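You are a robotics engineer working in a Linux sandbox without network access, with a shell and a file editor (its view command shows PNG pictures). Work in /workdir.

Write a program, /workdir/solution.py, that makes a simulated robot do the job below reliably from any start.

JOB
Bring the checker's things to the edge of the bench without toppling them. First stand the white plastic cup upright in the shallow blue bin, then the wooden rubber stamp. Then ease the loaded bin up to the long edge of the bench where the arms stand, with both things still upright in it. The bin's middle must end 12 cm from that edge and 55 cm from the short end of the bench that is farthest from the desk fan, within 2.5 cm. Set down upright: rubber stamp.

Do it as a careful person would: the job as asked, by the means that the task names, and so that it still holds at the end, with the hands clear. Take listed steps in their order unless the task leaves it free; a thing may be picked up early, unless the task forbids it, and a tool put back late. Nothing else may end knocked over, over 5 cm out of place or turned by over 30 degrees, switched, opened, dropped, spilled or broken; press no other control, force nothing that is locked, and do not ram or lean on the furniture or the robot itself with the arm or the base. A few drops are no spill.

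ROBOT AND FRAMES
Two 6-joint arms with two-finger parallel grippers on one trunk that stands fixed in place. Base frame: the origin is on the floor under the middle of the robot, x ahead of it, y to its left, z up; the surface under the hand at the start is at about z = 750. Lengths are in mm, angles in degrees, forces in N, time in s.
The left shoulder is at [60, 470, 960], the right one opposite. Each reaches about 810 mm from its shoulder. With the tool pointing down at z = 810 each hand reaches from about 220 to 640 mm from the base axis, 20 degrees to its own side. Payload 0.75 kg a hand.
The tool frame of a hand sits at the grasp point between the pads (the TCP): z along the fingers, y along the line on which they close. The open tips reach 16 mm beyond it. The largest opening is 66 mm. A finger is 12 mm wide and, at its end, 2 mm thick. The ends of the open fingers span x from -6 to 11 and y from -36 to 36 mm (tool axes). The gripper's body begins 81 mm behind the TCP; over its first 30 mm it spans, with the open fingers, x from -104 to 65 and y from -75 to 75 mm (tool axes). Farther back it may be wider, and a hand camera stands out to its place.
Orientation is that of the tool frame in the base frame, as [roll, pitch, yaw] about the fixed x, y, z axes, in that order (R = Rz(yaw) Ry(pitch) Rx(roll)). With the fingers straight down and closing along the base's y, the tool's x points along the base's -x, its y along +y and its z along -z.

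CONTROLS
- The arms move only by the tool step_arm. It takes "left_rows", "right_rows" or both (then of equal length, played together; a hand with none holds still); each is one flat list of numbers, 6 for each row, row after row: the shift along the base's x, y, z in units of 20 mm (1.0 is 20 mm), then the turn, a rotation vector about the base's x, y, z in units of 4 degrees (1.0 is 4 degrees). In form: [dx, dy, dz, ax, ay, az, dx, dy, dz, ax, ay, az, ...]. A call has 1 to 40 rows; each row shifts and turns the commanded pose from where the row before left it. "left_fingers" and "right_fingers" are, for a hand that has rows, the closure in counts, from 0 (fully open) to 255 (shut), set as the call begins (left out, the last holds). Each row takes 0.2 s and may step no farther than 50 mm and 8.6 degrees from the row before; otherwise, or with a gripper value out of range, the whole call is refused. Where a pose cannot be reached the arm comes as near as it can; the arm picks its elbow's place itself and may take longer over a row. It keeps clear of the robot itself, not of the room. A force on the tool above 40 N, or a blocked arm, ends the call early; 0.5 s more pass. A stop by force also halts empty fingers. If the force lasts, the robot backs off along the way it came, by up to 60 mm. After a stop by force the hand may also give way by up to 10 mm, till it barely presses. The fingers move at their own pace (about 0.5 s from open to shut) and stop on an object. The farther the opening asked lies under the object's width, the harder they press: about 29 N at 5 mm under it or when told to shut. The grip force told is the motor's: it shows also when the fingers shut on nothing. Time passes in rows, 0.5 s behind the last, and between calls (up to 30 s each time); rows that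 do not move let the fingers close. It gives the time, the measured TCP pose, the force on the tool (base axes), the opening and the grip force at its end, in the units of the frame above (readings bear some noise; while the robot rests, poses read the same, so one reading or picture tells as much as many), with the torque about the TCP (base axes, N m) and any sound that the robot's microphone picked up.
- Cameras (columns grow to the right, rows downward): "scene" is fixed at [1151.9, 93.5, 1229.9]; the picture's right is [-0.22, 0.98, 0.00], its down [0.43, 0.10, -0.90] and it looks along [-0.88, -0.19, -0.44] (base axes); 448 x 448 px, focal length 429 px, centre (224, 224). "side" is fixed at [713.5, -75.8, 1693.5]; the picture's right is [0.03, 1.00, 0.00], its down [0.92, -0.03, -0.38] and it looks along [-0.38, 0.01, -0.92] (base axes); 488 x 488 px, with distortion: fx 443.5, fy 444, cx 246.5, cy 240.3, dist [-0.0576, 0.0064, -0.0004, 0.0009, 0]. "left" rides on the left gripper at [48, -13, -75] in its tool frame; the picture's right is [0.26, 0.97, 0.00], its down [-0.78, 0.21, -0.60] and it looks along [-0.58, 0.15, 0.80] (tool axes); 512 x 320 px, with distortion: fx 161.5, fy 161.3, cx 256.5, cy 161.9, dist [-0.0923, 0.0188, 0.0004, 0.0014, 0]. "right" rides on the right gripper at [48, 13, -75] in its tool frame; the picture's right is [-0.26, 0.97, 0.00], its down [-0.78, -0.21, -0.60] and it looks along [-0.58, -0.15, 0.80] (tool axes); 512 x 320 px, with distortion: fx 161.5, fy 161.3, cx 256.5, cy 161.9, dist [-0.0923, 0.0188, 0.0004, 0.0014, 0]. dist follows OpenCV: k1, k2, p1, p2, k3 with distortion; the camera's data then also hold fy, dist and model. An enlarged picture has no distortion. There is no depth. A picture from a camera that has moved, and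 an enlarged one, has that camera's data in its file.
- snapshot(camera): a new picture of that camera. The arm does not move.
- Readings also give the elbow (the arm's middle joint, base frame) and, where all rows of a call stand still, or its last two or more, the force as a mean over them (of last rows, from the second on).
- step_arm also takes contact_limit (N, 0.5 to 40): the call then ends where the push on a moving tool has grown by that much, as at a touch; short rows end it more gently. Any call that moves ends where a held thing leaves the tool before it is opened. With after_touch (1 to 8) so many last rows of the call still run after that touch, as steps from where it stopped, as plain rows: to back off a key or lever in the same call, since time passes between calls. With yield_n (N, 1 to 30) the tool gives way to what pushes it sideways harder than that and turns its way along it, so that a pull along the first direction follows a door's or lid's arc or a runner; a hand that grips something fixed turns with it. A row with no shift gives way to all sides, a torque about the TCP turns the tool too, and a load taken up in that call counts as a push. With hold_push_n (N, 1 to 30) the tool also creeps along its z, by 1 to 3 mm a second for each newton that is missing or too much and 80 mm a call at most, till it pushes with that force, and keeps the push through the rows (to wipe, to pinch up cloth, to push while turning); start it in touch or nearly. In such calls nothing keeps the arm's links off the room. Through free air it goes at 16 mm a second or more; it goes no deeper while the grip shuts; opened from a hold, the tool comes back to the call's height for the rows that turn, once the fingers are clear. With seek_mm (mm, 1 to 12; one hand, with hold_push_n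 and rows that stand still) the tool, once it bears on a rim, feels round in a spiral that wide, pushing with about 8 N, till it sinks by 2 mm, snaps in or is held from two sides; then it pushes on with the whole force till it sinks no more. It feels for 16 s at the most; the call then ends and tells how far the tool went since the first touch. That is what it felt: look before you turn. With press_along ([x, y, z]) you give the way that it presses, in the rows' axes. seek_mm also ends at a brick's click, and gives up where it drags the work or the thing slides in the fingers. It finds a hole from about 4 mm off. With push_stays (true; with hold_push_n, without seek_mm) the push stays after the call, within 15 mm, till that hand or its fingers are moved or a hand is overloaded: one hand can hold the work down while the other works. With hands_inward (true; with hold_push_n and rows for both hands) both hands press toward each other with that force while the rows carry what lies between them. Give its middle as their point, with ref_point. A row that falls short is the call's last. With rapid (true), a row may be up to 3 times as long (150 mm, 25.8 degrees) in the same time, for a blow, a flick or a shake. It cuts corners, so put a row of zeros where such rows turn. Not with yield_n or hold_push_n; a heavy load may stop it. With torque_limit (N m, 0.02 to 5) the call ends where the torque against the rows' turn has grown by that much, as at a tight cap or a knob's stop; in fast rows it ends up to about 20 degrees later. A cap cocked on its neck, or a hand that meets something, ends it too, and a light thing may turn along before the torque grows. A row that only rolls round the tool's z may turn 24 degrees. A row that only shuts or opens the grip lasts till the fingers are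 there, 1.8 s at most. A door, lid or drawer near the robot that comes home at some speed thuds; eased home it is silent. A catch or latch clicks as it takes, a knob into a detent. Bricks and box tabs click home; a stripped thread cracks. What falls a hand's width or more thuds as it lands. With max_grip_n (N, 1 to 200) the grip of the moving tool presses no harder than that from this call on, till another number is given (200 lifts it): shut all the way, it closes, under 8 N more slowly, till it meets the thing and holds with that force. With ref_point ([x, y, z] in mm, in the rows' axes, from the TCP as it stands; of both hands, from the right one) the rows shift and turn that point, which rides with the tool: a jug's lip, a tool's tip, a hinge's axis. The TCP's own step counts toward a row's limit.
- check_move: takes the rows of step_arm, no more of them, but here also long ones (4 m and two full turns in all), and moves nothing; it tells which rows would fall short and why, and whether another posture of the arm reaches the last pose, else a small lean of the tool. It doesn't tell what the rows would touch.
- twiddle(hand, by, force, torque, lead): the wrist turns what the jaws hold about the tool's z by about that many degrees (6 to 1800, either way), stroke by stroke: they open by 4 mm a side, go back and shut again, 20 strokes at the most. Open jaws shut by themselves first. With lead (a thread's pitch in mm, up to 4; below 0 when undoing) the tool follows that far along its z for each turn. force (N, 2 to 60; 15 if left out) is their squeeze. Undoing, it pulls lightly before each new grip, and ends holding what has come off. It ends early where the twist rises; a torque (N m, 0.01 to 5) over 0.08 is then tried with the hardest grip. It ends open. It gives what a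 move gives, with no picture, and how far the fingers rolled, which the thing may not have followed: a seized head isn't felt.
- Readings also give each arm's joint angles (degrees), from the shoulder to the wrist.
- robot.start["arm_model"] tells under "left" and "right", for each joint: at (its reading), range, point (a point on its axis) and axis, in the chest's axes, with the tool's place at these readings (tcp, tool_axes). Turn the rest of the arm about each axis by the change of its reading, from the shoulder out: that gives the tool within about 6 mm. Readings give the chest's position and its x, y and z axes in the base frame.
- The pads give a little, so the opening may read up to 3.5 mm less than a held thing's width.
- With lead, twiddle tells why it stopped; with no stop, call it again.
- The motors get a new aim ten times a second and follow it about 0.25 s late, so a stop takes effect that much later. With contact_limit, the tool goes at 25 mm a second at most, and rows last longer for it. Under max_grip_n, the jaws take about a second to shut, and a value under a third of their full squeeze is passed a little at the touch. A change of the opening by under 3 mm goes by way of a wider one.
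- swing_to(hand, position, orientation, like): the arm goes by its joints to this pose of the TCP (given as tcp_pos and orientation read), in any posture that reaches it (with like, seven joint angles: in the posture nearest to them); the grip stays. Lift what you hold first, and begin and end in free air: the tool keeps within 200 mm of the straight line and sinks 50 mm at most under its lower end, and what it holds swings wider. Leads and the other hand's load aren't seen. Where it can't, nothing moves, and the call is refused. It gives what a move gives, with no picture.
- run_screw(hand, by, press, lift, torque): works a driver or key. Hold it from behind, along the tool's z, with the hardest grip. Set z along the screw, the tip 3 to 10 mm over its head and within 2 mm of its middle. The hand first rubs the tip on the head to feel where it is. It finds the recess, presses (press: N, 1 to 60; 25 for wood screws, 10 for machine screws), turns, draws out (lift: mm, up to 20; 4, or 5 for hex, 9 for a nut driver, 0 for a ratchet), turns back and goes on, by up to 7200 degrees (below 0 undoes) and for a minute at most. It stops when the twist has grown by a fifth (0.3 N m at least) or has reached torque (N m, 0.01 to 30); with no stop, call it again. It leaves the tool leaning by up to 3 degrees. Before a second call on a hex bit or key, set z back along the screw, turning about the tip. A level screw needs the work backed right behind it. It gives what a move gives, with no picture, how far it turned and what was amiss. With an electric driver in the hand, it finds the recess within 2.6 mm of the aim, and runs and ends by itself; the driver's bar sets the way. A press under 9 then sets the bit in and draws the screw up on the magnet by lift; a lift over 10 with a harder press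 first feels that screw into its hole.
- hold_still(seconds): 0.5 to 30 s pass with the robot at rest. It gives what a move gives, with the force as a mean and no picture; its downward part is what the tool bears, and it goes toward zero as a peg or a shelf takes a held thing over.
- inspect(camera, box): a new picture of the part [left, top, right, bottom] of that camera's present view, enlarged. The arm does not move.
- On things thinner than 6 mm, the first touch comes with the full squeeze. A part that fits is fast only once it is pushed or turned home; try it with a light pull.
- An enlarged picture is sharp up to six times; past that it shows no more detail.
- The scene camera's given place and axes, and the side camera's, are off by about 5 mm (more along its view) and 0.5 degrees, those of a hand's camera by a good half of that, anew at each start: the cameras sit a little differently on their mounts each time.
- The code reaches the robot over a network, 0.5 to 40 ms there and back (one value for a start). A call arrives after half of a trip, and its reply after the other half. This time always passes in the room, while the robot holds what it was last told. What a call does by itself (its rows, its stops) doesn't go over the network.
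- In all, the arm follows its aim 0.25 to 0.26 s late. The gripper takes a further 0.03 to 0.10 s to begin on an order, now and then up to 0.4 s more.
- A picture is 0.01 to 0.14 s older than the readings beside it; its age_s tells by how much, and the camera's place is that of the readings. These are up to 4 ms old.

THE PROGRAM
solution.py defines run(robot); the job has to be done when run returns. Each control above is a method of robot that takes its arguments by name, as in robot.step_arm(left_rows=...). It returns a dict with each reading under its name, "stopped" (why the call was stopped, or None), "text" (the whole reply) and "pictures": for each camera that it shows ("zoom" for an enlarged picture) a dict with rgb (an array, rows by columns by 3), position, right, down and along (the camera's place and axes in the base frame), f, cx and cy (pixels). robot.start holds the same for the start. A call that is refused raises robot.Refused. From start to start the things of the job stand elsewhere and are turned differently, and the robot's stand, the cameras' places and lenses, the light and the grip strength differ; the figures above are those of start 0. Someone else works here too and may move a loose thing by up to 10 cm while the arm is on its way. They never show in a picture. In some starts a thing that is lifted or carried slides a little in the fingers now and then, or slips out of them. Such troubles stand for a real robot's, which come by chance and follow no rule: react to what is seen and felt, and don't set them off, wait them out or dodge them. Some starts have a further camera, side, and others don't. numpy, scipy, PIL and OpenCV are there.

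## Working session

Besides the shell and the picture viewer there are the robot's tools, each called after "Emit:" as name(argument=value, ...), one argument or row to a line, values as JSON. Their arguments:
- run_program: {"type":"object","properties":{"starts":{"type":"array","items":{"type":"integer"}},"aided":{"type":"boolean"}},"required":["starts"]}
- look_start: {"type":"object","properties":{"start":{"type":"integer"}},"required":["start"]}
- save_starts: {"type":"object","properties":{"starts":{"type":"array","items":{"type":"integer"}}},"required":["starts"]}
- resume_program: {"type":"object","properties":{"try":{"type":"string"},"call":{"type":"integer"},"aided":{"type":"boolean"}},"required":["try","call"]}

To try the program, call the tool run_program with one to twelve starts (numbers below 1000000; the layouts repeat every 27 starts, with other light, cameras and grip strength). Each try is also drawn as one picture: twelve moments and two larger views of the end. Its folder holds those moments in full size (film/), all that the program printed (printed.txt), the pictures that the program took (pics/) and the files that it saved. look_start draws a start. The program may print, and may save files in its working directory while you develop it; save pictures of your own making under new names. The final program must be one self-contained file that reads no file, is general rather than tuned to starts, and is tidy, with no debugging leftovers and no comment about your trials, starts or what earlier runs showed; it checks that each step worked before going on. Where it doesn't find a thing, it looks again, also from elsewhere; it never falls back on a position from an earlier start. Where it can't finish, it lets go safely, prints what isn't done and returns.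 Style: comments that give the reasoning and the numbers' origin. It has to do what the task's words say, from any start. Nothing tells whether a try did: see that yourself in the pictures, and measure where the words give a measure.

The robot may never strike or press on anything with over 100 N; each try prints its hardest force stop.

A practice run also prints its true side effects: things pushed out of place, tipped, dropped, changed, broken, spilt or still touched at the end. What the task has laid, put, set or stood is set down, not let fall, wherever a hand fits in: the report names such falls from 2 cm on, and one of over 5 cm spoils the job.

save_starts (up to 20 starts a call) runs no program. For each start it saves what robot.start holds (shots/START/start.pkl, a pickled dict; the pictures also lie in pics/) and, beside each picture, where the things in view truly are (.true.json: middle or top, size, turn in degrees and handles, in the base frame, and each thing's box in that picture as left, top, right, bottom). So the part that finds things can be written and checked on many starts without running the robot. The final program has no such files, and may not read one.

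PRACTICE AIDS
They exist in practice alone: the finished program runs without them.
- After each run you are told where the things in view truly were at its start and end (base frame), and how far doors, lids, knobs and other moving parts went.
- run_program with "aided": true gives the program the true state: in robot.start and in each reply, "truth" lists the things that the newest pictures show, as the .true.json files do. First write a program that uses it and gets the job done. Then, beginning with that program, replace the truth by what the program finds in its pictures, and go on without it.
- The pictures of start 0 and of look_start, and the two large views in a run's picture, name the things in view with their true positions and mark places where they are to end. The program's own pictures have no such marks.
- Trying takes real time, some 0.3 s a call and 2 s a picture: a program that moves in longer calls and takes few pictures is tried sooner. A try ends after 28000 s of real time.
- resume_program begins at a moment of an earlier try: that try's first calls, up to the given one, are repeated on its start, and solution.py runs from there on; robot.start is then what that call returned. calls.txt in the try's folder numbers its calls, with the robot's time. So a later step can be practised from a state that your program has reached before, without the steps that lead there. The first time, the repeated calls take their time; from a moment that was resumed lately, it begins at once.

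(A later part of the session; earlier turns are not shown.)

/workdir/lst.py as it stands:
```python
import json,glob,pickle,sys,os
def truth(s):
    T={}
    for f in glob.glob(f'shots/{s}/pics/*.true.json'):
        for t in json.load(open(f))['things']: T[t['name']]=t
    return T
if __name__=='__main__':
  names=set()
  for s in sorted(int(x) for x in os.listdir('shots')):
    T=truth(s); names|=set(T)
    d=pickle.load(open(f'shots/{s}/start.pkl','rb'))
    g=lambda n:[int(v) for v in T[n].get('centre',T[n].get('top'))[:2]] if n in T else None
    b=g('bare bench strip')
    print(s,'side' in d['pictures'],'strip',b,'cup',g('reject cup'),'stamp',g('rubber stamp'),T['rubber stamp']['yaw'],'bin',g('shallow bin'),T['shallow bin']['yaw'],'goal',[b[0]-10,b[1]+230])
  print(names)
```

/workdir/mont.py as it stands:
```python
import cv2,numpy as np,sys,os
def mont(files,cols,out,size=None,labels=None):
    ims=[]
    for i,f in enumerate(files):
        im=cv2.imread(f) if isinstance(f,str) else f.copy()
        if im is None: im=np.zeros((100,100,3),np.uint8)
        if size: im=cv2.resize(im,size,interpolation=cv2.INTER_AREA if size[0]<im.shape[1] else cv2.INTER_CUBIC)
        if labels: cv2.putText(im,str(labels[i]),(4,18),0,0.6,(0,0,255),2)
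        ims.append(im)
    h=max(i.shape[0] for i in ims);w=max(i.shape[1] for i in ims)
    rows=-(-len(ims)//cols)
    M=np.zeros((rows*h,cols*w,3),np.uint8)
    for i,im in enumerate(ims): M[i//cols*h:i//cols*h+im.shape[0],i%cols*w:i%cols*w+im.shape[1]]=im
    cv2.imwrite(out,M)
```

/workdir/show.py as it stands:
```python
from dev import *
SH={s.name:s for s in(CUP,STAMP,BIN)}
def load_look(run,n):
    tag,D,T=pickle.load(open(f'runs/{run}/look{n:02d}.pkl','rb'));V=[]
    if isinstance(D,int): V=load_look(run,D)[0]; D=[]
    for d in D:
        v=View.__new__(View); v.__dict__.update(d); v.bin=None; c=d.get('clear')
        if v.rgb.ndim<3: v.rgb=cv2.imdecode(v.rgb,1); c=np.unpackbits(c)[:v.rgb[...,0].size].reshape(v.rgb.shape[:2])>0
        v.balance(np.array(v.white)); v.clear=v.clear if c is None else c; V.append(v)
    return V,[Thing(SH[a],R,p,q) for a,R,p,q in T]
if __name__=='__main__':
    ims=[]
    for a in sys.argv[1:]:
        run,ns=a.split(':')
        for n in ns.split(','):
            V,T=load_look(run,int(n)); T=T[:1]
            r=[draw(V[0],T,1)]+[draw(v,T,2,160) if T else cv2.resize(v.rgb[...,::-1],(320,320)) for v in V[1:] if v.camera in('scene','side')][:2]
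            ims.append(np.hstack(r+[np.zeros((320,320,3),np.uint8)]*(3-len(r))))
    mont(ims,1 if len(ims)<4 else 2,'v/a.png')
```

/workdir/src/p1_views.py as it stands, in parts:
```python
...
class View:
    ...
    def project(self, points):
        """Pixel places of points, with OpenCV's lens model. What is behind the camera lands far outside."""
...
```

```bash
cd /workdir; cat src/p3_things.py
```

```text
# ---------------------------------------------------------------------------------------------------------------------
# The things: their shapes and colours, and how they are found in pictures
# ---------------------------------------------------------------------------------------------------------------------

def lathe(profile, count=32):
    """Points on the rings (radius, height) of a turned body."""
    angle = np.linspace(0, 2 * np.pi, count, endpoint=False)
    return np.concatenate([np.c_[r * np.cos(angle), r * np.sin(angle), np.full(count, z)] for r, z in profile])


def slab(levels):
    """Points on the rounded rectangles (length in x, length in y, corner radius, height) of a box."""
    points = []
    for x, y, r, z in levels:
        for a in np.radians(np.arange(0, 360, 18) + 9):
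            c, s = np.cos(a), np.sin(a)
            points.append([np.sign(c) * (x / 2 - r) + r * c, np.sign(s) * (y / 2 - r) + r * s, z])
    return np.array(points)


class Shape:
    """A thing's convex parts (origin: middle of its foot), its colour test and the ways it can rest.

    A rest is a lean (rotation vector, degrees) and the turns about the vertical at which it is sought."""

    def __init__(self, name, parts, colour, rests):
        self.name, self.parts, self.colour, self.rests = name, parts, colour, rests
        self.points = np.concatenate(parts)
        self.faces = [np.unique(spatial.ConvexHull(part).equations.round(6), axis=0) for part in parts]
        self.middle = (self.points.min(0) + self.points.max(0)) / 2
        self.length = np.ptp(self.points, axis=0).max()

    def resting(self, lean, yaw, xy, floor):
        """The thing on a floor of that height, with its middle over xy."""
        R = turn(UP * yaw) @ turn(np.radians(lean))
        p = np.r_[xy - (R @ self.middle)[:2], floor - (self.points @ R.T)[:, 2].min()]
        return Thing(self, R, p)


class Thing:
    """A shape at a pose, with how well the pictures bore it out (0 to 1)."""

    def __init__(self, shape, R, p, quality=0.0):
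        self.shape, self.R, self.p, self.quality = shape, R, p, quality

    def placed(self, points):
        """From the thing's own frame to the one that it stands in; local is the reverse."""
        return np.asarray(points, float) @ self.R.T + self.p

    def local(self, points):
        return (points - self.p) @ self.R

    def moved(self, R, shift):
        return Thing(self.shape, R @ self.R, R @ self.p + shift, self.quality)

    def outside_by(self, points):
        """Roughly how far each point is outside the thing, taken as solid; below 0 it is inside."""
        local = self.local(points)
        return np.min([(local @ faces[:, :3].T + faces[:, 3]).max(-1) for faces in self.shape.faces], 0)

    @property
    def middle(self):
        return self.placed(self.shape.middle)

    @property
    def tilt(self):
        return np.degrees(np.arccos(np.clip(self.R[2, 2], -1, 1)))

    @property
    def lying(self):
        return bool(self.tilt > 45)

    @property
    def lowest(self):
        return self.placed(self.shape.points)[:, 2].min()


# The colour tests give 0 to 1. Each ramp spans the gap between the thing's own values and those of its surroundings.

def cup_colour(red, yellow, light, by_bin):
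    """White, or tinted up to half as blue as the bin by the light that the bin throws back."""
    tint = np.clip(-red - yellow, 0, 0.75)
    return (ramp(np.abs(red + 0.35 * tint) / (1 + 2 * tint), 0.075, 0.035) * ramp(light, 0.22, 0.34)
            * ramp(np.abs(yellow + 0.65 * tint) / (1 + 2 * tint), 0.14, 0.08))


def stamp_colour(red, yellow, light, by_bin):
    """Yellower than the pink cloth. In the bin's blue light its shaded sides turn dark grey."""
    shaded = np.maximum(ramp(red + yellow, 0.0, 0.2), ramp(red + yellow, -0.9, -0.5) * ramp(light, 0.5, 0.4))
    return np.maximum(ramp(yellow, 0.09, 0.21) * ramp(red, 0.06, 0.14), by_bin * shaded)


def bin_colour(red, yellow, light, by_bin):
    """Deep blue, but only pale blue where the rim glints."""
    return (0.6 * ramp(red + yellow, -0.2, -0.5) + 0.4 * ramp(red + yellow, -0.5, -1.1)) * ramp(light, 0.05, 0.1)


def yaws(span, count):
    return np.radians(np.linspace(0, span, count, endpoint=False))


# The cup is a cone that stands, or lies on its side.
CUP_TOP, CUP_RADIUS, CUP_TAPER = 100.0, 36.3, np.radians(4.3)
CUP = Shape("cup", [lathe([(26, 0), (29, 3), (CUP_RADIUS, CUP_TOP)])], cup_colour,
            [((0, 0, 0), yaws(360, 1)), ((85.7, 0, 0), yaws(360, 12))])
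# The stamp is a block, a neck and a knob. Fallen, it lies on the knob and on a long or a short side of the block.
NECK_HEIGHT, KNOB_HEIGHT = 32.0, 62.0
STAMP = Shape("stamp", [slab([(54, 24, 2, 0), (58, 27, 2, 4), (58, 27, 2, 13.5), (55, 24, 2, 15)]),
                        lathe([(8, 15), (6.5, 32)], 16),
                        lathe([(6.5, 32), (10, 44), (13.8, 54), (15.2, KNOB_HEIGHT), (12.5, 69), (6, 75)], 24)],
              stamp_colour, [((0, 0, 0), yaws(180, 6)), ((88, 0, 0), yaws(360, 16)), ((0, 105, 0), yaws(360, 16))])
# The bin is a broad rim on a tub. BIN_LIP is from the rim's outside to the tub's inside.
BIN_SIZE, BIN_TOP, BIN_LIP, BIN_FLOOR = np.array([210.0, 303.0]), 78.0, 14.0, 4.0
BIN = Shape("bin", [slab([(*BIN_SIZE, 18, 63), (*BIN_SIZE, 18, 76), (*BIN_SIZE - 4, 16, BIN_TOP)]),
                    slab([(182, 275, 14, 0), (192, 285, 14, 63)])], bin_colour, [((0, 0, 0), yaws(180, 12))])


def likeness(view, shape):
    """How much each pixel has the shape's colour (0 to 1)."""
    if shape not in view.likeness:
        view.likeness[shape] = shape.colour(*view.tints, view.by_bin).astype(np.float32)
    return view.likeness[shape]


def white_of(views):
    """The colour cast of a camera, from the cloth's white stripes."""
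    # Only the bench's front counts, and there neither overexposed pixels nor the darkest third, which is print.
    ahead = (np.abs(Plan.POINTS[..., :2] - [470, 0]) < [170, 500]).all(-1)
    pixels = np.concatenate([plan.rgb[plan.valid & ahead] for plan in map(Plan, views)])
    pixels = pixels[(pixels.max(1) < 250) & (pixels.sum(1) > np.percentile(pixels.sum(1), 30))]
    log = np.log(pixels + 8)
    red, yellow = log[:, 0] - log[:, 1], log[:, 1] - log[:, 2]
    # The white stripes are the less red two fifths of the cloth; this is their middle.
    white = np.percentile(red, 20)
    return np.array([white, np.median(yellow[np.abs(red - white) < 0.015])])


def white_on(cup, views):
    """The colour cast of a camera, from the white cup: unlike the stripes it is seldom overexposed."""
    tints = []
    for view in views:
        mask = np.zeros(view.clear.shape, np.uint8)
        cv2.fillConvexPoly(mask, cv2.convexHull(view.project(cup.placed(CUP.points)).astype(np.int32)), 1)
        mask = (cv2.erode(mask, disc(2)) > 0) & view.clear & (view.rgb.max(2) < 250)
        tints.append(np.c_[view.tints[0][mask], view.tints[1][mask]])
    tints = np.concatenate(tints)
    # The pink cloth shines on the cup, so the correction is taken at two thirds, and 0.05 at the most.
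    return views[0].white + (2 / 3 * np.clip(np.median(tints, 0), -0.075, 0.075) if len(tints) > 500 else 0)


def over_bin(bin_, points, margin=0.0):
    return (np.abs(bin_.local(points)[..., :2]) < BIN_SIZE / 2 + margin).all(-1)


def among(others, views):
    """Copies of the views that allow for other things: blind where the cup or the stamp shows, aware of the bin."""
    views = [copy.copy(view) for view in views]
    for view, other in itertools.product(views, others):
        if other.shape is BIN:
            view.bin = other
        else:
            view.hide(other.placed(part) for part in other.shape.parts)
    return views


def behind_wall(points, view):
    """Whether a wall of the bin stands between the points and the camera."""
    bin_ = view.bin
    if bin_ is None:
        return np.zeros(points.shape[:-1], bool)
    # What counts is where the line of sight passes the rim's height.
    rise = np.clip((bin_.p[2] + BIN_TOP - points[..., 2:]) / np.maximum(view.C[2] - points[..., 2:], 1), 0, 1)
    at_rim = points + rise * (view.C - points)
    within = over_bin(bin_, points, -BIN_LIP)
    crosses = over_bin(bin_, at_rim) | over_bin(bin_, (points + at_rim) / 2)
    return (rise[..., 0] > 0) & np.where(within, ~over_bin(bin_, at_rim, -BIN_LIP - 3), crosses)


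def outline(thing, view):
    """Points of the thing that lie on its outline in this view, and the outward way from each."""
    parts = [thing.placed(part) for part in thing.shape.parts]
    ahead = unit(unit(np.concatenate(parts) - view.C).mean(0))
    across = unit(np.cross(ahead, [0.6, 0.8, 0.01]))
    axes = np.array([across, np.cross(ahead, across), ahead]).T

    def flat(points):
        local = (points - view.C) @ axes
        return local[:, :2] / np.maximum(local[:, 2:], 1e-3)

    # Each edge of a part's outline spans a wall with the camera. A point within all walls of another part is covered.
    hulls = [part[cv2.convexHull(flat(part).astype(np.float32), returnPoints=False).ravel()] for part in parts]
    walls = [unit(np.cross(np.roll(hull, -1, 0) - view.C, hull - view.C)) for hull in hulls]
    # Thirty points along the thing's length are enough, and closer than two pixels they would tell nothing new.
    spacing = max(thing.shape.length / 30, 2 * view.pixel_at(thing.middle))
    points, outward = [], []
    for hull, wall in zip(hulls, walls):
        edge = np.roll(hull, -1, 0) - hull
        lengths = np.linalg.norm(np.cross(edge, unit(hull - view.C)), axis=1)
        ends = np.cumsum(lengths)
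        along = np.arange(spacing / 2, ends[-1], spacing)
        k = np.searchsorted(ends, along)
        spots = hull[k] + edge[k] * (1 - (ends[k] - along) / lengths[k])[:, None]
        free = np.ones(len(k), bool)
        for other in walls:
            if other is not wall:
                free &= ((spots - view.C) @ other.T).max(1) > 0.5
        points.append(spots[free])
        outward.append(wall[k][free])
    return np.concatenate(points), np.concatenate(outward)


def edge_profiles(thing, view, reach):
    """Samples the picture across the outline. Gives the points, their outward ways, the offsets (mm),
    how much the thing seems to end at each offset, and whether that could be seen."""
    points, outward = outline(thing, view)
    pixel = view.pixel_at(thing.middle)
    step = max(0.4 * pixel, reach / 20)
    # An edge is the difference of two bands, each 2.5 mm or two pixels wide so as to span the camera's blur.
    width = int(max(2.5, 2 * pixel) / step) + 1
    count = int(reach / step) + 1
    offsets = step * (np.arange(-count - width, count + width) + 0.5)
    uv = view.project(points[:, None] + offsets[:, None] * outward[:, None])

    def either_side(values):
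        total = np.cumsum(np.pad(values, ((0, 0), (1, 0))), 1)
        means = (total[:, width:] - total[:, :-width]) / width
        return means[:, :-width], means[:, width:]

    seen = sum(either_side(~view.shows(uv, view.clear) | behind_wall(points, view)[:, None])) == 0
    inner, outer = either_side(sample(likeness(view, thing.shape), uv))
    contrast = inner - outer
    if thing.shape is CUP and reach <= 8:
        # Before a white stripe of the cloth the cup's edge shows in brightness alone.
        inner_light, outer_light = either_side(np.log(sample(view.rgb, uv)[..., 1] + 8.0))
        contrast += 0.8 * np.minimum(inner, outer) * ramp(np.abs(inner_light - outer_light), 0.03, 0.12)
    return points, outward, step * np.arange(-count, count + 1), contrast * seen, seen


def fit(thing, views, reaches=(12, 8, 5, 3), give=None, enough=0.4):
    """Moves the thing until its outline lies on the pictures' edges, which are sought nearer and nearer.

    The columns of give are the motions (shift of the middle, turn) by which it may well be off;
    by default it slides and turns on its floor. For enough, see quality."""
    first = thing
    if give is None:
        give = np.diag([20.0, 20.0, 0, 0, 0, 0.4])
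    amounts = np.zeros(give.shape[1])
    for reach in reaches:
        slopes, misses, weights = [], [], []
        for view in views:
            points, outward, offsets, contrast, seen = edge_profiles(thing, view, reach)
            # Nearer edges are preferred, and one that borders on something unseen may not be the real one.
            best = (contrast * (1 - 0.4 * (offsets / reach) ** 2)).argmax(1)
            rows = np.arange(len(best))
            whole = seen[rows, np.maximum(best - 1, 0)] & seen[rows, (best + 1) % len(offsets)]
            slopes.append(np.c_[outward, np.cross(points - thing.middle, outward)] @ give)
            misses.append(offsets[best])
            # Neighbouring points err alike, so each counts as a fifth of a measurement of 1 mm and a pixel.
            weights.append(0.2 * ramp(contrast[rows, best] * whole, 0.25, 0.7) / (1 + view.pixel_at(points) ** 2))
        slopes, misses, weights = map(np.concatenate, (slopes, misses, weights))
        change = np.zeros_like(amounts)
        # Least squares, three times over, with ever less say for edges that disagree with the rest.
        for scale in (1.0, 0.5, 0.3):
            robust = weights / (1 + ((misses - slopes @ change) / (scale * reach)) ** 2) ** 2
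            normal = (slopes.T * robust) @ slopes + np.eye(len(amounts))
            change = np.linalg.solve(normal, slopes.T @ (robust * misses) - amounts)
        amounts += change
        shift, twist = (give @ amounts).reshape(2, 3)
        thing = first.moved(turn(twist), first.middle + shift - turn(twist) @ first.middle)
    thing.quality = quality(thing, views, enough)
    return thing


def quality(thing, views, enough):
    """The share of the outline that has the thing's colour inside it and another outside.

    It counts in full only if the views together show enough of one whole outline."""
    total = weight = 0.0
    for view in views:
        # The bin is allowed more play, for its ribs and since the cameras' errors grow over its length.
        _, _, _, contrast, seen = edge_profiles(thing, view, 3 if thing.shape is BIN else 1.5)
        seen = seen.all(1)
        if len(seen):
            total += contrast.max(1)[seen].sum() / len(seen)
            weight += seen.mean()
    return total / max(weight, enough)


# The search's cell is a twentieth of a thing's length; this many cells hold half of the thing and four round it.
SEARCH_PAD = 14


def floor_under(bin_, xy):
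    return BENCH_Z + (BIN_FLOOR if bin_ is not None and over_bin(bin_, np.r_[xy, BENCH_Z], -BIN_LIP) else 0)


def match_volume(votes, thing, cell, heights):
    """For each place, the mean vote inside the thing less half the mean vote round it."""
    span = np.arange(-SEARCH_PAD, SEARCH_PAD + 1) * cell
    grid = np.stack(np.meshgrid(span, span, heights, indexing="ij"), -1)
    away = thing.outside_by(grid)
    inside, around = away < 0, (away > cell) & (away < 4 * cell)
    kernel = (inside / inside.sum() - 0.5 * around / around.sum()).astype(np.float32)
    return sum(cv2.filter2D(votes[..., k], -1, kernel[..., k]) for k in range(len(heights)))


def search(shape, views, low, high):
    """Fits of the shape, standing or lying, at the likeliest places between the corners low and high."""
    cell = shape.length / 20
    xs, ys = (np.arange(a - SEARCH_PAD * cell, b + SEARCH_PAD * cell, cell) for a, b in zip(low, high))
    heights = np.arange(8, CUP_TOP, 16)
    # Each view votes on whether each cell of the space over the bench has the shape's colour.
    grid = np.stack(np.meshgrid(xs, ys, BENCH_Z + heights, indexing="ij"), -1)
    votes, voters = np.zeros(grid.shape[:3], np.float32), np.zeros(grid.shape[:3], np.float32)
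    for view in views:
        uv = view.project(grid)
        seen = view.shows(uv, view.clear) & ~behind_wall(grid, view)
        votes += seen * sample(likeness(view, shape), uv)
        voters += seen
    # A cell that no view shows gets a quarter, which speaks neither for nor against it.
    votes = (votes + 0.05) / (voters + 0.2)
    found = []
    for lean, angles in shape.rests:
        scores = [match_volume(votes, shape.resting(lean, yaw, np.zeros(2), 0), cell, heights) for yaw in angles]
        scores = np.array(scores)[:, SEARCH_PAD:-SEARCH_PAD, SEARCH_PAD:-SEARCH_PAD]
        # The four best peaks are tried, as far as they score more than unseen space does.
        for _ in range(4):
            k, i, j = np.unravel_index(scores.argmax(), scores.shape)
            if scores[k, i, j] < 0.12:
                break
            xy = np.array([xs[SEARCH_PAD + i], ys[SEARCH_PAD + j]])
            guess = shape.resting(lean, angles[k], xy, floor_under(views[0].bin, xy))
            found.append(fit(guess, views, reaches=(4 * cell, 3 * cell, 2 * cell, 5, 3)))
            scores[:, max(i - 6, 0):i + 7, max(j - 6, 0):j + 7] = 0
    return found
```

```bash
cd /workdir; cat src/p8_job.py
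```

```text
# ---------------------------------------------------------------------------------------------------------------------
# The job
# ---------------------------------------------------------------------------------------------------------------------

# The part of the bench in which the hands can work.
WORK_LOW, WORK_HIGH = np.array([190.0, -650.0]), np.array([700.0, 650.0])
# A thing that is really there matches over 0.6 of its outline, a chance likeness about 0.4.
# Just where it is expected, at its last place or in the fingers, there is no room for chance and less will do.
SEEN, SEEN_AS_EXPECTED = 0.5, 0.38
# What the opening reads on the cup's wall, the stamp's neck or knob and the bin's rim; shut on nothing it reads 0.
GRIPPED = {CUP: (1.0, 12.0), STAMP: (6.0, 34.0), BIN: (3.0, 22.0)}
# A thing that has slid this far in the fingers has used up half of its hold.
SLID = 11.0
# The joints' friction reads as an upward force of up to 11 N on a sinking hand; beyond that, something bears it.
BORNE = 12.0
# An idle hand waits here, beside the work and out of the cameras' way.
PARK = np.array([310.0, 560.0, 1060.0])
# The job allows the bin 25 mm; most of that is kept for the error of the map.
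GOAL_WITHIN, GOAL_ALLOWED = 7.0, 18.0

# A grip as it was made: the arm, the tool's pose, the jaws' opening before it, and the thing as it then stood.
Grip = collections.namedtuple("Grip", "arm R p gap found")


class Job:
    """Does, again and again, the first step that the pictures show as not yet done."""

    def __init__(self, robot):
        self.room = Room(robot)
        self.arms = list(self.room.arms.values())
        self.things = {}
        self.goal = None
        # The last trouble, till all things have been seen again.
        self.trouble = None
        # Grows whenever a grip turns out too tight, so that the next plan is another.
        self.slack = SLACK
        # While the fingers are on a thing: the grip, and the thing's pose in tool axes.
        self.grip = self.held = None

    # Seeing

    def others(self, shape):
        return [thing for other, thing in self.things.items() if other is not shape]

    def locate(self, shape, views, anywhere=False):
        """Finds the thing in the views, near where it was or anywhere. Gives whether it did."""
        views, last = among(self.others(shape), views), self.things.get(shape)
        found = []
        if last:
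            # Someone may move it by 100 mm, and it may fall over from there.
            found = [fit(last, views)] + search(shape, views, last.middle[:2] - 160, last.middle[:2] + 160)
        if anywhere:
            found += search(shape, views, WORK_LOW, WORK_HIGH)

        def doubt(thing):
            """Having tipped or gone far needs better evidence than having stayed."""
            tipped = thing.lying and not (last and last.lying)
            gone = np.linalg.norm(thing.middle - last.middle) if last else 0
            return 0.1 * tipped + np.interp(gone, (3, 10, 160, 400), (0, 0.04, 0.06, 0.12))

        best = max(found, key=lambda thing: thing.quality - doubt(thing), default=None)
        if best is None:
            return False
        stayed = last and np.linalg.norm(best.middle - last.middle) < 5
        if best.quality < (SEEN_AS_EXPECTED if stayed else SEEN + min(doubt(best), 0.08)):
            return False
        if shape is BIN and last:
            self.shift_bin(best.p - last.p)
        self.things[shape] = best
        return True

    def shift_bin(self, shift):
        """Notes that the bin has moved, with what stands in it."""
        bin_ = self.things[BIN]
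        for shape, thing in self.things.items():
            if over_bin(bin_, thing.middle) and thing.lowest < BENCH_Z + 15:
                self.things[shape] = thing.moved(np.eye(3), shift)

    def look_at(self, shape, arm):
        """Finds the thing anew. Gives how far it is from where it was last seen."""
        last = self.things[shape]
        # A thing that is just being moved shows at another place in each picture, so there are several tries.
        for _ in range(3):
            if self.locate(shape, self.room.pictures(arm)):
                return np.linalg.norm(self.things[shape].middle - last.middle)
        raise Trouble(f"the {shape.name} is not where it was")

    def others_moved(self, shape, views):
        """Whether the views show that one of the other things has been moved, perhaps into the hand's way."""
        before = dict(self.things)
        for other in self.others(shape):
            self.locate(other.shape, views)
        # Seen in passing, a thing that stands still may seem up to 7 mm off; then its last close look is kept.
        if all(np.linalg.norm(self.things[each].middle - thing.middle) < 10 for each, thing in before.items()):
            self.things = before
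        return self.things is not before

    def look_over(self):
        """Finds all three things from above, from more and more viewpoints."""
        for arm in self.arms:
            self.rise(arm)
        views = []
        for k, pose in enumerate(((370, 170, 1060), (470, 190, 1060), (380, 400, 1060), (520, 330, 1040, 0, 15))):
            views += self.room.from_both_hands(*pose) + self.room.pictures()
            missing = [shape.name for shape in (BIN, CUP, STAMP) if not self.locate(shape, views, anywhere=k > 1)]
            if not missing:
                return
        raise Trouble("not to be seen: " + ", ".join(missing))

    def get_bearings(self, height):
        """Maps the bench, and finds the things and the bin's goal on it."""
        views = self.room.survey(height)
        # Tilted back, the hand cameras see the bench's near edge.
        for y in (480, 150):
            views += self.room.from_both_hands(330, y, height - 20, 0, -20)
        self.things = {}
        self.locate(BIN, views, anywhere=True)
        if self.locate(CUP, views, anywhere=True):
            self.room.balance(views, lambda own: white_on(self.things[CUP], own))
        self.locate(STAMP, views, anywhere=True)
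        self.goal = find_goal(views, side_without_fan(self.room))
        if len(self.things) < 3:
            self.look_over()

    def see_in_hand(self):
        """Checks that the thing is still in the hand and finds how it has slid. Gives the pictures."""
        shape, views = self.held.shape, self.room.pictures(self.grip.arm)
        R, p = self.grip.arm.pose
        thing = self.things[shape] = self.held.moved(R, p)
        self.check_grip()
        # Between flat pads it can slide along them and swing about the closing line, and hardly any other way.
        shifts = [np.r_[axis, 0, 0, 0] for axis in (R * [4, 1, 5]).T]
        twists = np.radians([R[:, 0], 6 * R[:, 1], 4 * thing.R[:, 2]])
        give = np.r_[shifts, np.c_[np.cross(twists, thing.middle - p), twists]].T
        seen = among(self.others(shape), views)
        # A long slide is out of one fit's reach, so lower and swung poses are tried too, but must fit clearly better.
        best = None
        for drop, swing in itertools.product((0, 10, 20), np.radians((0, -12, 12))):
            swung = turn(swing * R[:, 1])
            # Hanging free, it has twice the freedom of a standing thing, so twice as much of it has to show.
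            other = fit(thing.moved(swung, p - swung @ p - drop * UP), seen, (8, 5, 3, 3), give, enough=0.8)
            if best is None or other.quality > best.quality + 0.05:
                best = other
        # Where it is too hidden to tell, the last pose stands.
        if best.quality > SEEN_AS_EXPECTED:
            # Nothing slides upward, but the fit may creep that way, as the hand's camera looks along the thing.
            best = best.moved(np.eye(3), min(thing.middle[2] - best.middle[2], 0) * UP)
            self.things[shape], self.held = best, best.moved(*inverse(R, p))
        return views

    # Handling

    def rise(self, arm):
        R, p = arm.pose
        if p[2] < TRAVEL_Z - 10:
            above = hover_over(p, 0)
            arm.move(arm.eased(R, above), above, speed=120, tries=2)

    def park(self, arm):
        self.rise(arm)
        place = PARK * [1, arm.side, 1]
        if arm.off(pointing(0), place) > 40:
            arm.move(pointing(0), place, speed=220, tries=1)

    def holds(self):
        low, high = GRIPPED[self.held.shape]
        return low < self.grip.arm.gap < high

    def check_grip(self):
        if not self.holds():
            raise Trouble(f"the {self.held.shape.name} is not in the grip")

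    def take(self, shape, way):
        """Grips the thing. Gives False, with nothing touched, if it or another was moved meanwhile."""
        _, arm, R, p, gap = way
        for other in self.arms:
            if other is not arm:
                self.park(other)
        planned, back = self.things[shape], way_back(self.things[shape])
        arm.fingers(gap)
        arm.move(R, hover_over(p, back=back), within=5)
        # It goes down only to a thing that two looks show at the same place.
        for _ in range(6):
            if self.look_at(shape, arm) < 2.5:
                break
        if self.others_moved(shape, self.room.pictures(arm)):
            return False
        # Errors within the jaws' room are taken up on the way; after larger ones the grip is planned anew.
        for distance, speed, within in ((NEAR, 100, 3), (0, 60, 2)):
            error = self.things[shape].middle - planned.middle
            if np.linalg.norm(error) > 15:
                self.rise(arm)
                return False
            arm.move(R, p + error + distance * back, speed, within)
            if self.look_at(shape, arm) > 6:
                self.withdraw(arm, back)
                return False
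        p = p + self.things[shape].middle - planned.middle
        if arm.off(R, p) > 2.5:
            arm.move(R, p, speed=60, within=2)
        # 8 mm is a third of the deepest grip's reserve; a hand that is farther off would hold by its tips alone.
        if arm.off(R, p) > 8:
            self.withdraw(arm, back)
            raise Trouble(f"the hand does not get down to the {shape.name}")
        self.grip = Grip(arm, *arm.pose, gap, self.things[shape])
        self.held = self.things[shape].moved(*inverse(*arm.pose))
        arm.fingers(0)
        self.check_grip()
        return True

    def withdraw(self, arm, back):
        R, p = arm.pose
        above = hover_over(p, back=back)
        arm.move(R, p + NEAR * back, speed=60, tries=1)
        arm.move(arm.eased(R, above), above, speed=120, tries=1)

    def release(self):
        shape, arm = self.held.shape, self.grip.arm
        # The jaws open as far as was planned, and by 7 mm a side even if they have caught a thicker part.
        arm.fingers(max(self.grip.gap, min(arm.gap + 14, FULL_GAP)))
        self.grip = self.held = None
        self.withdraw(arm, way_back(self.things[shape]))

    def tool_for(self, target):
        """The pose of the tool that brings the held thing to the target's pose."""
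        R = target.R @ self.held.R.T
        return R, target.p - R @ self.held.p

    def lift(self, height):
        """Lifts the gripped thing. If it slides far in the fingers, it is put back for a new grip: gives False."""
        arm, R, p, _, found = self.grip
        # The first 25 mm try the grip while a fall would do no harm.
        for rise, speed in ((25, 60), (height, 120)):
            arm.move(R, p + rise * UP, speed)
            self.see_in_hand()
            if np.linalg.norm(self.held.placed(found.local(p))) > SLID:
                self.put_back()
                return False
        return True

    def carry(self, spots, height):
        """Sets the lifted thing on the best of the spots."""
        shape, arm = self.held.shape, self.grip.arm
        # The way is planned anew as long as something turns out to have been moved, or the thing to have swung.
        for _ in range(5):
            bin_, others = self.things[BIN], self.others(shape)
            ways = (plan_setting(arm, *inverse(self.held.R, self.held.p), self.grip.gap, spots, others, slack)
                    for slack in (SLACK, 0, -SLACK))
            way = next(filter(None, ways), None)
            if way is None:
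                self.slack += SLACK
                raise Trouble(f"there is no way to set the {shape.name} down")
            target = self.held.moved(way.R, way.p)
            arm.move(way.R, way.p + height * UP, speed=150, within=6)
            views = self.see_in_hand()
            if not self.locate(BIN, views):
                self.look_at(BIN, arm)
            # Leaning the hand by 4 degrees to make up for a swing takes the 5 mm of room that were planned round it.
            lean = np.degrees(np.arccos(min(self.tool_for(target)[0][:, 2] @ way.R[:, 2], 1)))
            if np.linalg.norm(self.things[BIN].p - bin_.p) > 5 or self.others_moved(shape, views):
                spots = spots_in_bin(self.arms, shape, self.things)
            elif lean < 4:
                self.set_down(target)
                return
        raise Trouble(f"the {shape.name} or the things round it do not keep still")

    def set_down(self, target):
        """Lowers the held thing to the target's pose, and lets go only once it is seen or felt to be down."""
        shape, arm = target.shape, self.grip.arm
        # It stops 20 mm above the floor for a look.
        R, p = self.tool_for(target)
        arm.move(R, p + min(20, self.things[shape].lowest - target.lowest) * UP, speed=80, within=3, tries=3)
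        self.see_in_hand()
        # From here the hand only sinks, since it has no room to lean; a thing that leans a little rights itself.
        # Each step aims 1 mm under the floor, and what the hand falls short of that adds up to a push. At 0.3 N a mm,
        # friction alone can hold the hand back by 40 mm, so it is the force that tells of the floor.
        short = 0.0
        for _ in range(6):
            aim = p + (target.lowest - 1 - self.held.moved(R, p).lowest) * UP
            arm.move(R, aim, speed=40, tries=1)
            short += arm.pose[1][2] - aim[2]
            self.see_in_hand()
            thing = self.things[shape]
            above, borne = thing.lowest - target.lowest, arm.upward_force > BORNE
            if borne or above < 3:
                break
        if borne:
            # Taking back all of the shortfall restores the balance that the hand had in the air, so it stays put.
            R, p = arm.pose
            arm.move(R, p + short * UP, speed=40, tries=1)
        # The pictures may miss a slide by some 15 mm; borne higher up, it rests on something else.
        # Not borne, it may be 6 mm up at the most, which is too little for it to bounce over.
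        if above > (15 if borne else 6):
            raise Trouble(f"the {shape.name} does not come down")
        self.things[shape] = target.moved(np.eye(3), (thing.middle - target.middle) * [1, 1, 0])
        self.release()
        self.look_at(shape, arm)

    def put_back(self):
        """Sets the held thing down as it was found; from afar it comes back at carrying height."""
        arm, found = self.grip.arm, self.grip.found
        (R, p), (now_R, now_p) = self.tool_for(found), arm.pose
        if np.linalg.norm((now_p - p)[:2]) > 20:
            top = max(now_p[2], p[2] + CARRY)
            arm.move(now_R, np.r_[now_p[:2], top], speed=100)
            arm.move(R, np.r_[p[:2], top], speed=120, within=5)
        self.set_down(found)

    def let_go(self):
        """After a trouble: a thing that is still held is put back, and the hand opens and rises."""
        try:
            if self.grip and self.held.shape is not BIN:
                self.things[self.held.shape] = self.held.moved(*self.grip.arm.pose)
                # A stop also halts the fingers, so only shutting them again tells what they hold.
                self.grip.arm.fingers(0)
                if self.holds():
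                    self.put_back()
        finally:
            if self.grip:
                self.release()

    # The steps

    def transfer(self, shape, way, spots, height):
        if self.take(shape, way) and self.lift(height):
            self.carry(spots, height)

    def bring_to_bin(self, shape):
        """Takes the thing one stage further: up on its foot, to a relay spot or into the bin."""
        thing, others = self.things[shape], self.others(shape)
        if thing.lying:
            self.stand_up(shape)
            return
        in_bin = spots_in_bin(self.arms, shape, self.things)
        onward = grips_toward(self.arms, shape, in_bin, others, self.slack)
        if not onward:
            self.draw_bin_nearer()
            return
        way, relay = plan_transfer(self.arms, thing, onward, others, self.goal[0])
        self.transfer(shape, way, relay or in_bin, CARRY)

    def stand_up(self, shape):
        """Stands a fallen thing up where it lies. If there is no room for that, it is first laid in the open."""
        thing, others = self.things[shape], self.others(shape)
        (way, spots), height = plan_righting(self.arms, thing, others), RIGHTING_LIFT
        if way is None:
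            (way, spots), height = plan_laying_clear(self.arms, thing, others, self.goal[0]), CARRY
        bin_ = self.things[BIN]
        if way:
            self.transfer(shape, way, spots, height)
        elif not over_bin(bin_, thing.middle):
            raise Trouble(f"no hand gets at the fallen {shape.name}")
        elif shape is STAMP and bin_.local(thing.middle)[1] * bin_.local(self.things[CUP].p)[1] > 0:
            # In the same half of the bin the cup is in the hand's way, so it goes to the other end.
            self.bring_to_bin(CUP)
        else:
            self.draw_bin_nearer()

    def draw_bin_nearer(self):
        """For when no hand reaches far enough into the bin. It comes no nearer to the edge than its goal."""
        bin_ = self.things[BIN]
        nearer = bin_.moved(np.eye(3), np.array([-60.0, 0, 0]))
        outside = [each.middle for each in self.others(BIN) if not over_bin(bin_, each.middle)]
        # 70 mm is the cup's radius and room for a finger.
        if nearer.p[0] < self.goal[0] or any(over_bin(nearer, middle, 70) for middle in outside):
            raise Trouble("no hand reaches into the bin")
        self.slide_bin(nearer.p[:2])

    def slide_bin(self, goal):
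        """Pinches the bin's rim and slides it over the cloth, slowly enough that nothing in it rocks."""
        way, shift = plan_slide(self.arms, self.things[BIN], goal, list(self.things.values()))
        if not self.take(BIN, way):
            return
        arm, R, p = self.grip[:3]
        # In legs of 45 mm the soft arm stays on the line; 1 mm of lift keeps it from leaning on the rim.
        legs = int(np.linalg.norm(shift) / 45) + 1
        for leg in range(1, legs + 1):
            before = arm.pose[1]
            arm.move(R, p + shift * leg / legs + UP, speed=50, within=4 if leg == legs else 15)
            self.shift_bin((arm.pose[1] - before) * [1, 1, 0])
            self.check_grip()
        self.release()
        self.look_over()

    def stands_in_bin(self, shape):
        if shape not in self.things or BIN not in self.things:
            return False
        thing = self.things[shape]
        return (thing.tilt < 10 and thing.lowest < BENCH_Z + 15
                and over_bin(self.things[BIN], thing.p, -BIN_LIP - 10))

    def bin_within(self, distance):
        if self.goal is None or BIN not in self.things:
            return False
        return np.linalg.norm(self.things[BIN].p[:2] - self.goal) < distance

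    def work(self):
        """Five rounds would do; the rest are for relays, moved things and second tries."""
        troubles = 0
        for _ in range(30):
            try:
                if self.goal is None:
                    # Each new survey is made from another height.
                    self.get_bearings(1080 + 30 * (troubles % 3))
                elif self.trouble:
                    self.let_go()
                    self.look_over()
                elif not self.stands_in_bin(CUP):
                    self.bring_to_bin(CUP)
                elif not self.stands_in_bin(STAMP):
                    self.bring_to_bin(STAMP)
                elif not self.bin_within(GOAL_WITHIN):
                    self.slide_bin(self.goal)
                else:
                    return
                self.trouble = None
            except Trouble as trouble:
                print("Looking again:", trouble)
                troubles, self.trouble = troubles + 1, str(trouble)
                if troubles == 8:
                    return

    def finish(self):
        """Clears the hands and tells how the job stands."""
        try:
            self.let_go()
            for arm in self.arms:
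                self.park(arm)
        except Trouble as trouble:
            print("The hands may not be clear:", trouble)
        undone = [f"the {each.name} does not stand in the bin" for each in (CUP, STAMP) if not self.stands_in_bin(each)]
        if not self.bin_within(GOAL_ALLOWED):
            undone.append("the bin is not at its place")
        if self.trouble:
            undone.append(f"the end state could not be checked ({self.trouble})")
        print("Not done: " + "; ".join(undone) if undone else "Done: cup and stamp stand in the bin at its place.")


def run(robot):
    job = Job(robot)
    try:
        job.work()
    except Exception as fault:
        # Even an unforeseen fault must end with the hands clear and a report.
        job.trouble = repr(fault)
    job.finish()
```

```bash
cd /workdir; python3 show.py 048_start14:47,50,53 048_start20:50 2>&1 | tail -3; grep "look" runs/048_start20/log.txt | sed -n 30,60p | cut -c1-120; cat dev.py
```

```text
 202 look 30 hand stamp [341.1  49.8 871. ] tilt 1.4 yaw 90.0 q 0.70;
 202 look 31 ok bin [ 626.3 -109.6  750. ] tilt 0.0 yaw 0.1 q 0.69;
 203 look 32 ok bin [ 626.1 -108.4  750. ] tilt 0.0 yaw 0.1 q 0.69;
 203 look 33 ok cup [ 646.5 -198.9  754. ] tilt 0.0 yaw -0.2 q 0.93;
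 209 look 34 hand stamp [337.9  49.8 767.7] tilt 0.7 yaw 89.5 q 0.71;
 213 look 35 hand stamp [339.5  51.7 751.2] tilt 0.7 yaw 89.2 q 0.73;
 220 look 36 ok stamp [339.2  52.6 750. ] tilt 0.0 yaw 88.7 q 0.76;
 232 look 37 ok stamp [339.5  53.  750. ] tilt 0.0 yaw 90.0 q 0.76;
 235 look 38 ok bin [ 626.3 -108.   750. ] tilt 0.0 yaw -0.2 q 0.70;
 236 look 39 ok cup [ 646.5 -198.8  754. ] tilt 0.0 yaw 1.2 q 0.93;
 241 look 40 ok stamp [339.8  53.  750. ] tilt 0.0 yaw 89.9 q 0.78;
 246 look 41 ok stamp [339.6  53.5 750. ] tilt 0.0 yaw 89.7 q 0.75;
 255 look 42 hand stamp [341.3  54.6 772.1] tilt 1.4 yaw 89.9 q 0.67;
 260 look 43 hand stamp [344.2  59.1 870.5] tilt 1.9 yaw 90.6 q 0.69;
 268 look 44 hand stamp [ 586.9 -130.7  875.8] tilt 0.0 yaw 44.4 q 0.62;
 268 look 45 ok bin [ 626.8 -107.6  750. ] tilt 0.0 yaw 0.0 q 0.70;
 268 look 46 ok bin [ 627.  -108.9  750. ] tilt 0.0 yaw -0.0 q 0.70;
 269 look 47 ok cup [ 647.1 -199.1  754. ] tilt 0.0 yaw 0.2 q 0.93;
 284 look 48 ok bin [ 625.7 -108.9  750. ] tilt 0.0 yaw -0.0 q 0.71;
 284 look 49 ok cup [ 654.  -204.1  754. ] tilt 0.0 yaw -3.2 q 0.89;
 285 look 50 MISS stamp stamp [ 582.2 -134.2  848.6] tilt 10.1 yaw 44.6 q 0.62;
 290 look 51 ok bin [ 625.8 -108.7  750. ] tilt 0.0 yaw -0.1 q 0.71;
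 292 look 52 ok cup [ 654.4 -204.4  754. ] tilt 0.0 yaw -4.7 q 0.89;
 294 look 53 MISS stamp stamp [ 582.2 -134.2  848.6] tilt 10.1 yaw 44.6 q 0.62;
 302 look 54 ok bin [ 625.9 -109.   750. ] tilt 0.0 yaw -0.1 q 0.69;
 306 look 55 ok cup [ 654.1 -204.2  754. ] tilt 0.0 yaw 7.2 q 0.90;
 313 look 56 MISS stamp stamp [ 582.2 -134.2  848.6] tilt 10.1 yaw 44.6 q 0.62;
 324 look 57 ok bin [ 625.7 -108.8  750. ] tilt 0.0 yaw -0.1 q 0.70;
 331 look 58 ok cup [ 654.2 -204.1  754. ] tilt 0.0 yaw -1.0 q 0.91;
 340 look 59 MISS stamp stamp [ 582.2 -134.2  848.6] tilt 10.1 yaw 44.6 q 0.62;
 350 look 60 ok bin [ 625.7 -109.   750. ] tilt 0.0 yaw 0.0 q 0.71;
import glob,pickle,sys,time
exec(''.join(open(f).read() for f in sorted(glob.glob('/workdir/src/p[0-9]*.py'))))
from mont import mont
from lst import truth
np.set_printoptions(precision=1,suppress=True,linewidth=200)
def draw(v,things,k=2,crop=None):
    im=cv2.resize(v.rgb[...,::-1],None,fx=k,fy=k,interpolation=cv2.INTER_CUBIC)
    for t in things:
        for u in v.project(outline(t,v)[0]): cv2.circle(im,tuple(np.rint((u+.5)*k-.5).astype(int).tolist()),1,(0,0,255),-1)
    if crop:
        u=np.rint(np.clip(v.project(things[0].middle)*k,crop,v.size*k-crop)).astype(int); im=im[u[1]-crop:u[1]+crop,u[0]-crop:u[0]+crop]
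    return im
def yaw_t(t): return np.degrees(np.arctan2(t.R[1,0],t.R[0,0]))
def load_views(path):
    V=[]
    for d in pickle.load(open(path,'rb')):
        v=View.__new__(View); v.__dict__.update(d); V.append(v)
    return V
```

```bash
cd /workdir; cat > t50.py <<'E'
from show import *
run,n=sys.argv[1].split(':'); V,T=load_look(run,int(n))
tp=np.array(eval(sys.argv[2]),float)
ims=[]
for v in V:
    u=v.project(tp); k=4; c=40
    im=cv2.resize(v.rgb[...,::-1],None,fx=k,fy=k,interpolation=cv2.INTER_CUBIC)
    uu=np.rint(np.clip(u,c,v.size-c)*k).astype(int)
    cv2.circle(im,tuple(np.rint(u*k).astype(int).tolist()),3,(0,0,255),-1)
    im=im[uu[1]-c*k:uu[1]+c*k,uu[0]-c*k:uu[0]+c*k].copy()
    cv2.putText(im,v.camera+str(np.rint(v.C).astype(int)),(2,14),0,.45,(0,255,0),1)
    ims.append(im)
mont(ims,4,'v/a.png')
E
python3 t50.py 048_start14:53 "[523,143,792]"; cp v/a.png v/b.png; python3 t50.py 048_start20:59 "[598,-165,789]"
```

```text
(no output)
```

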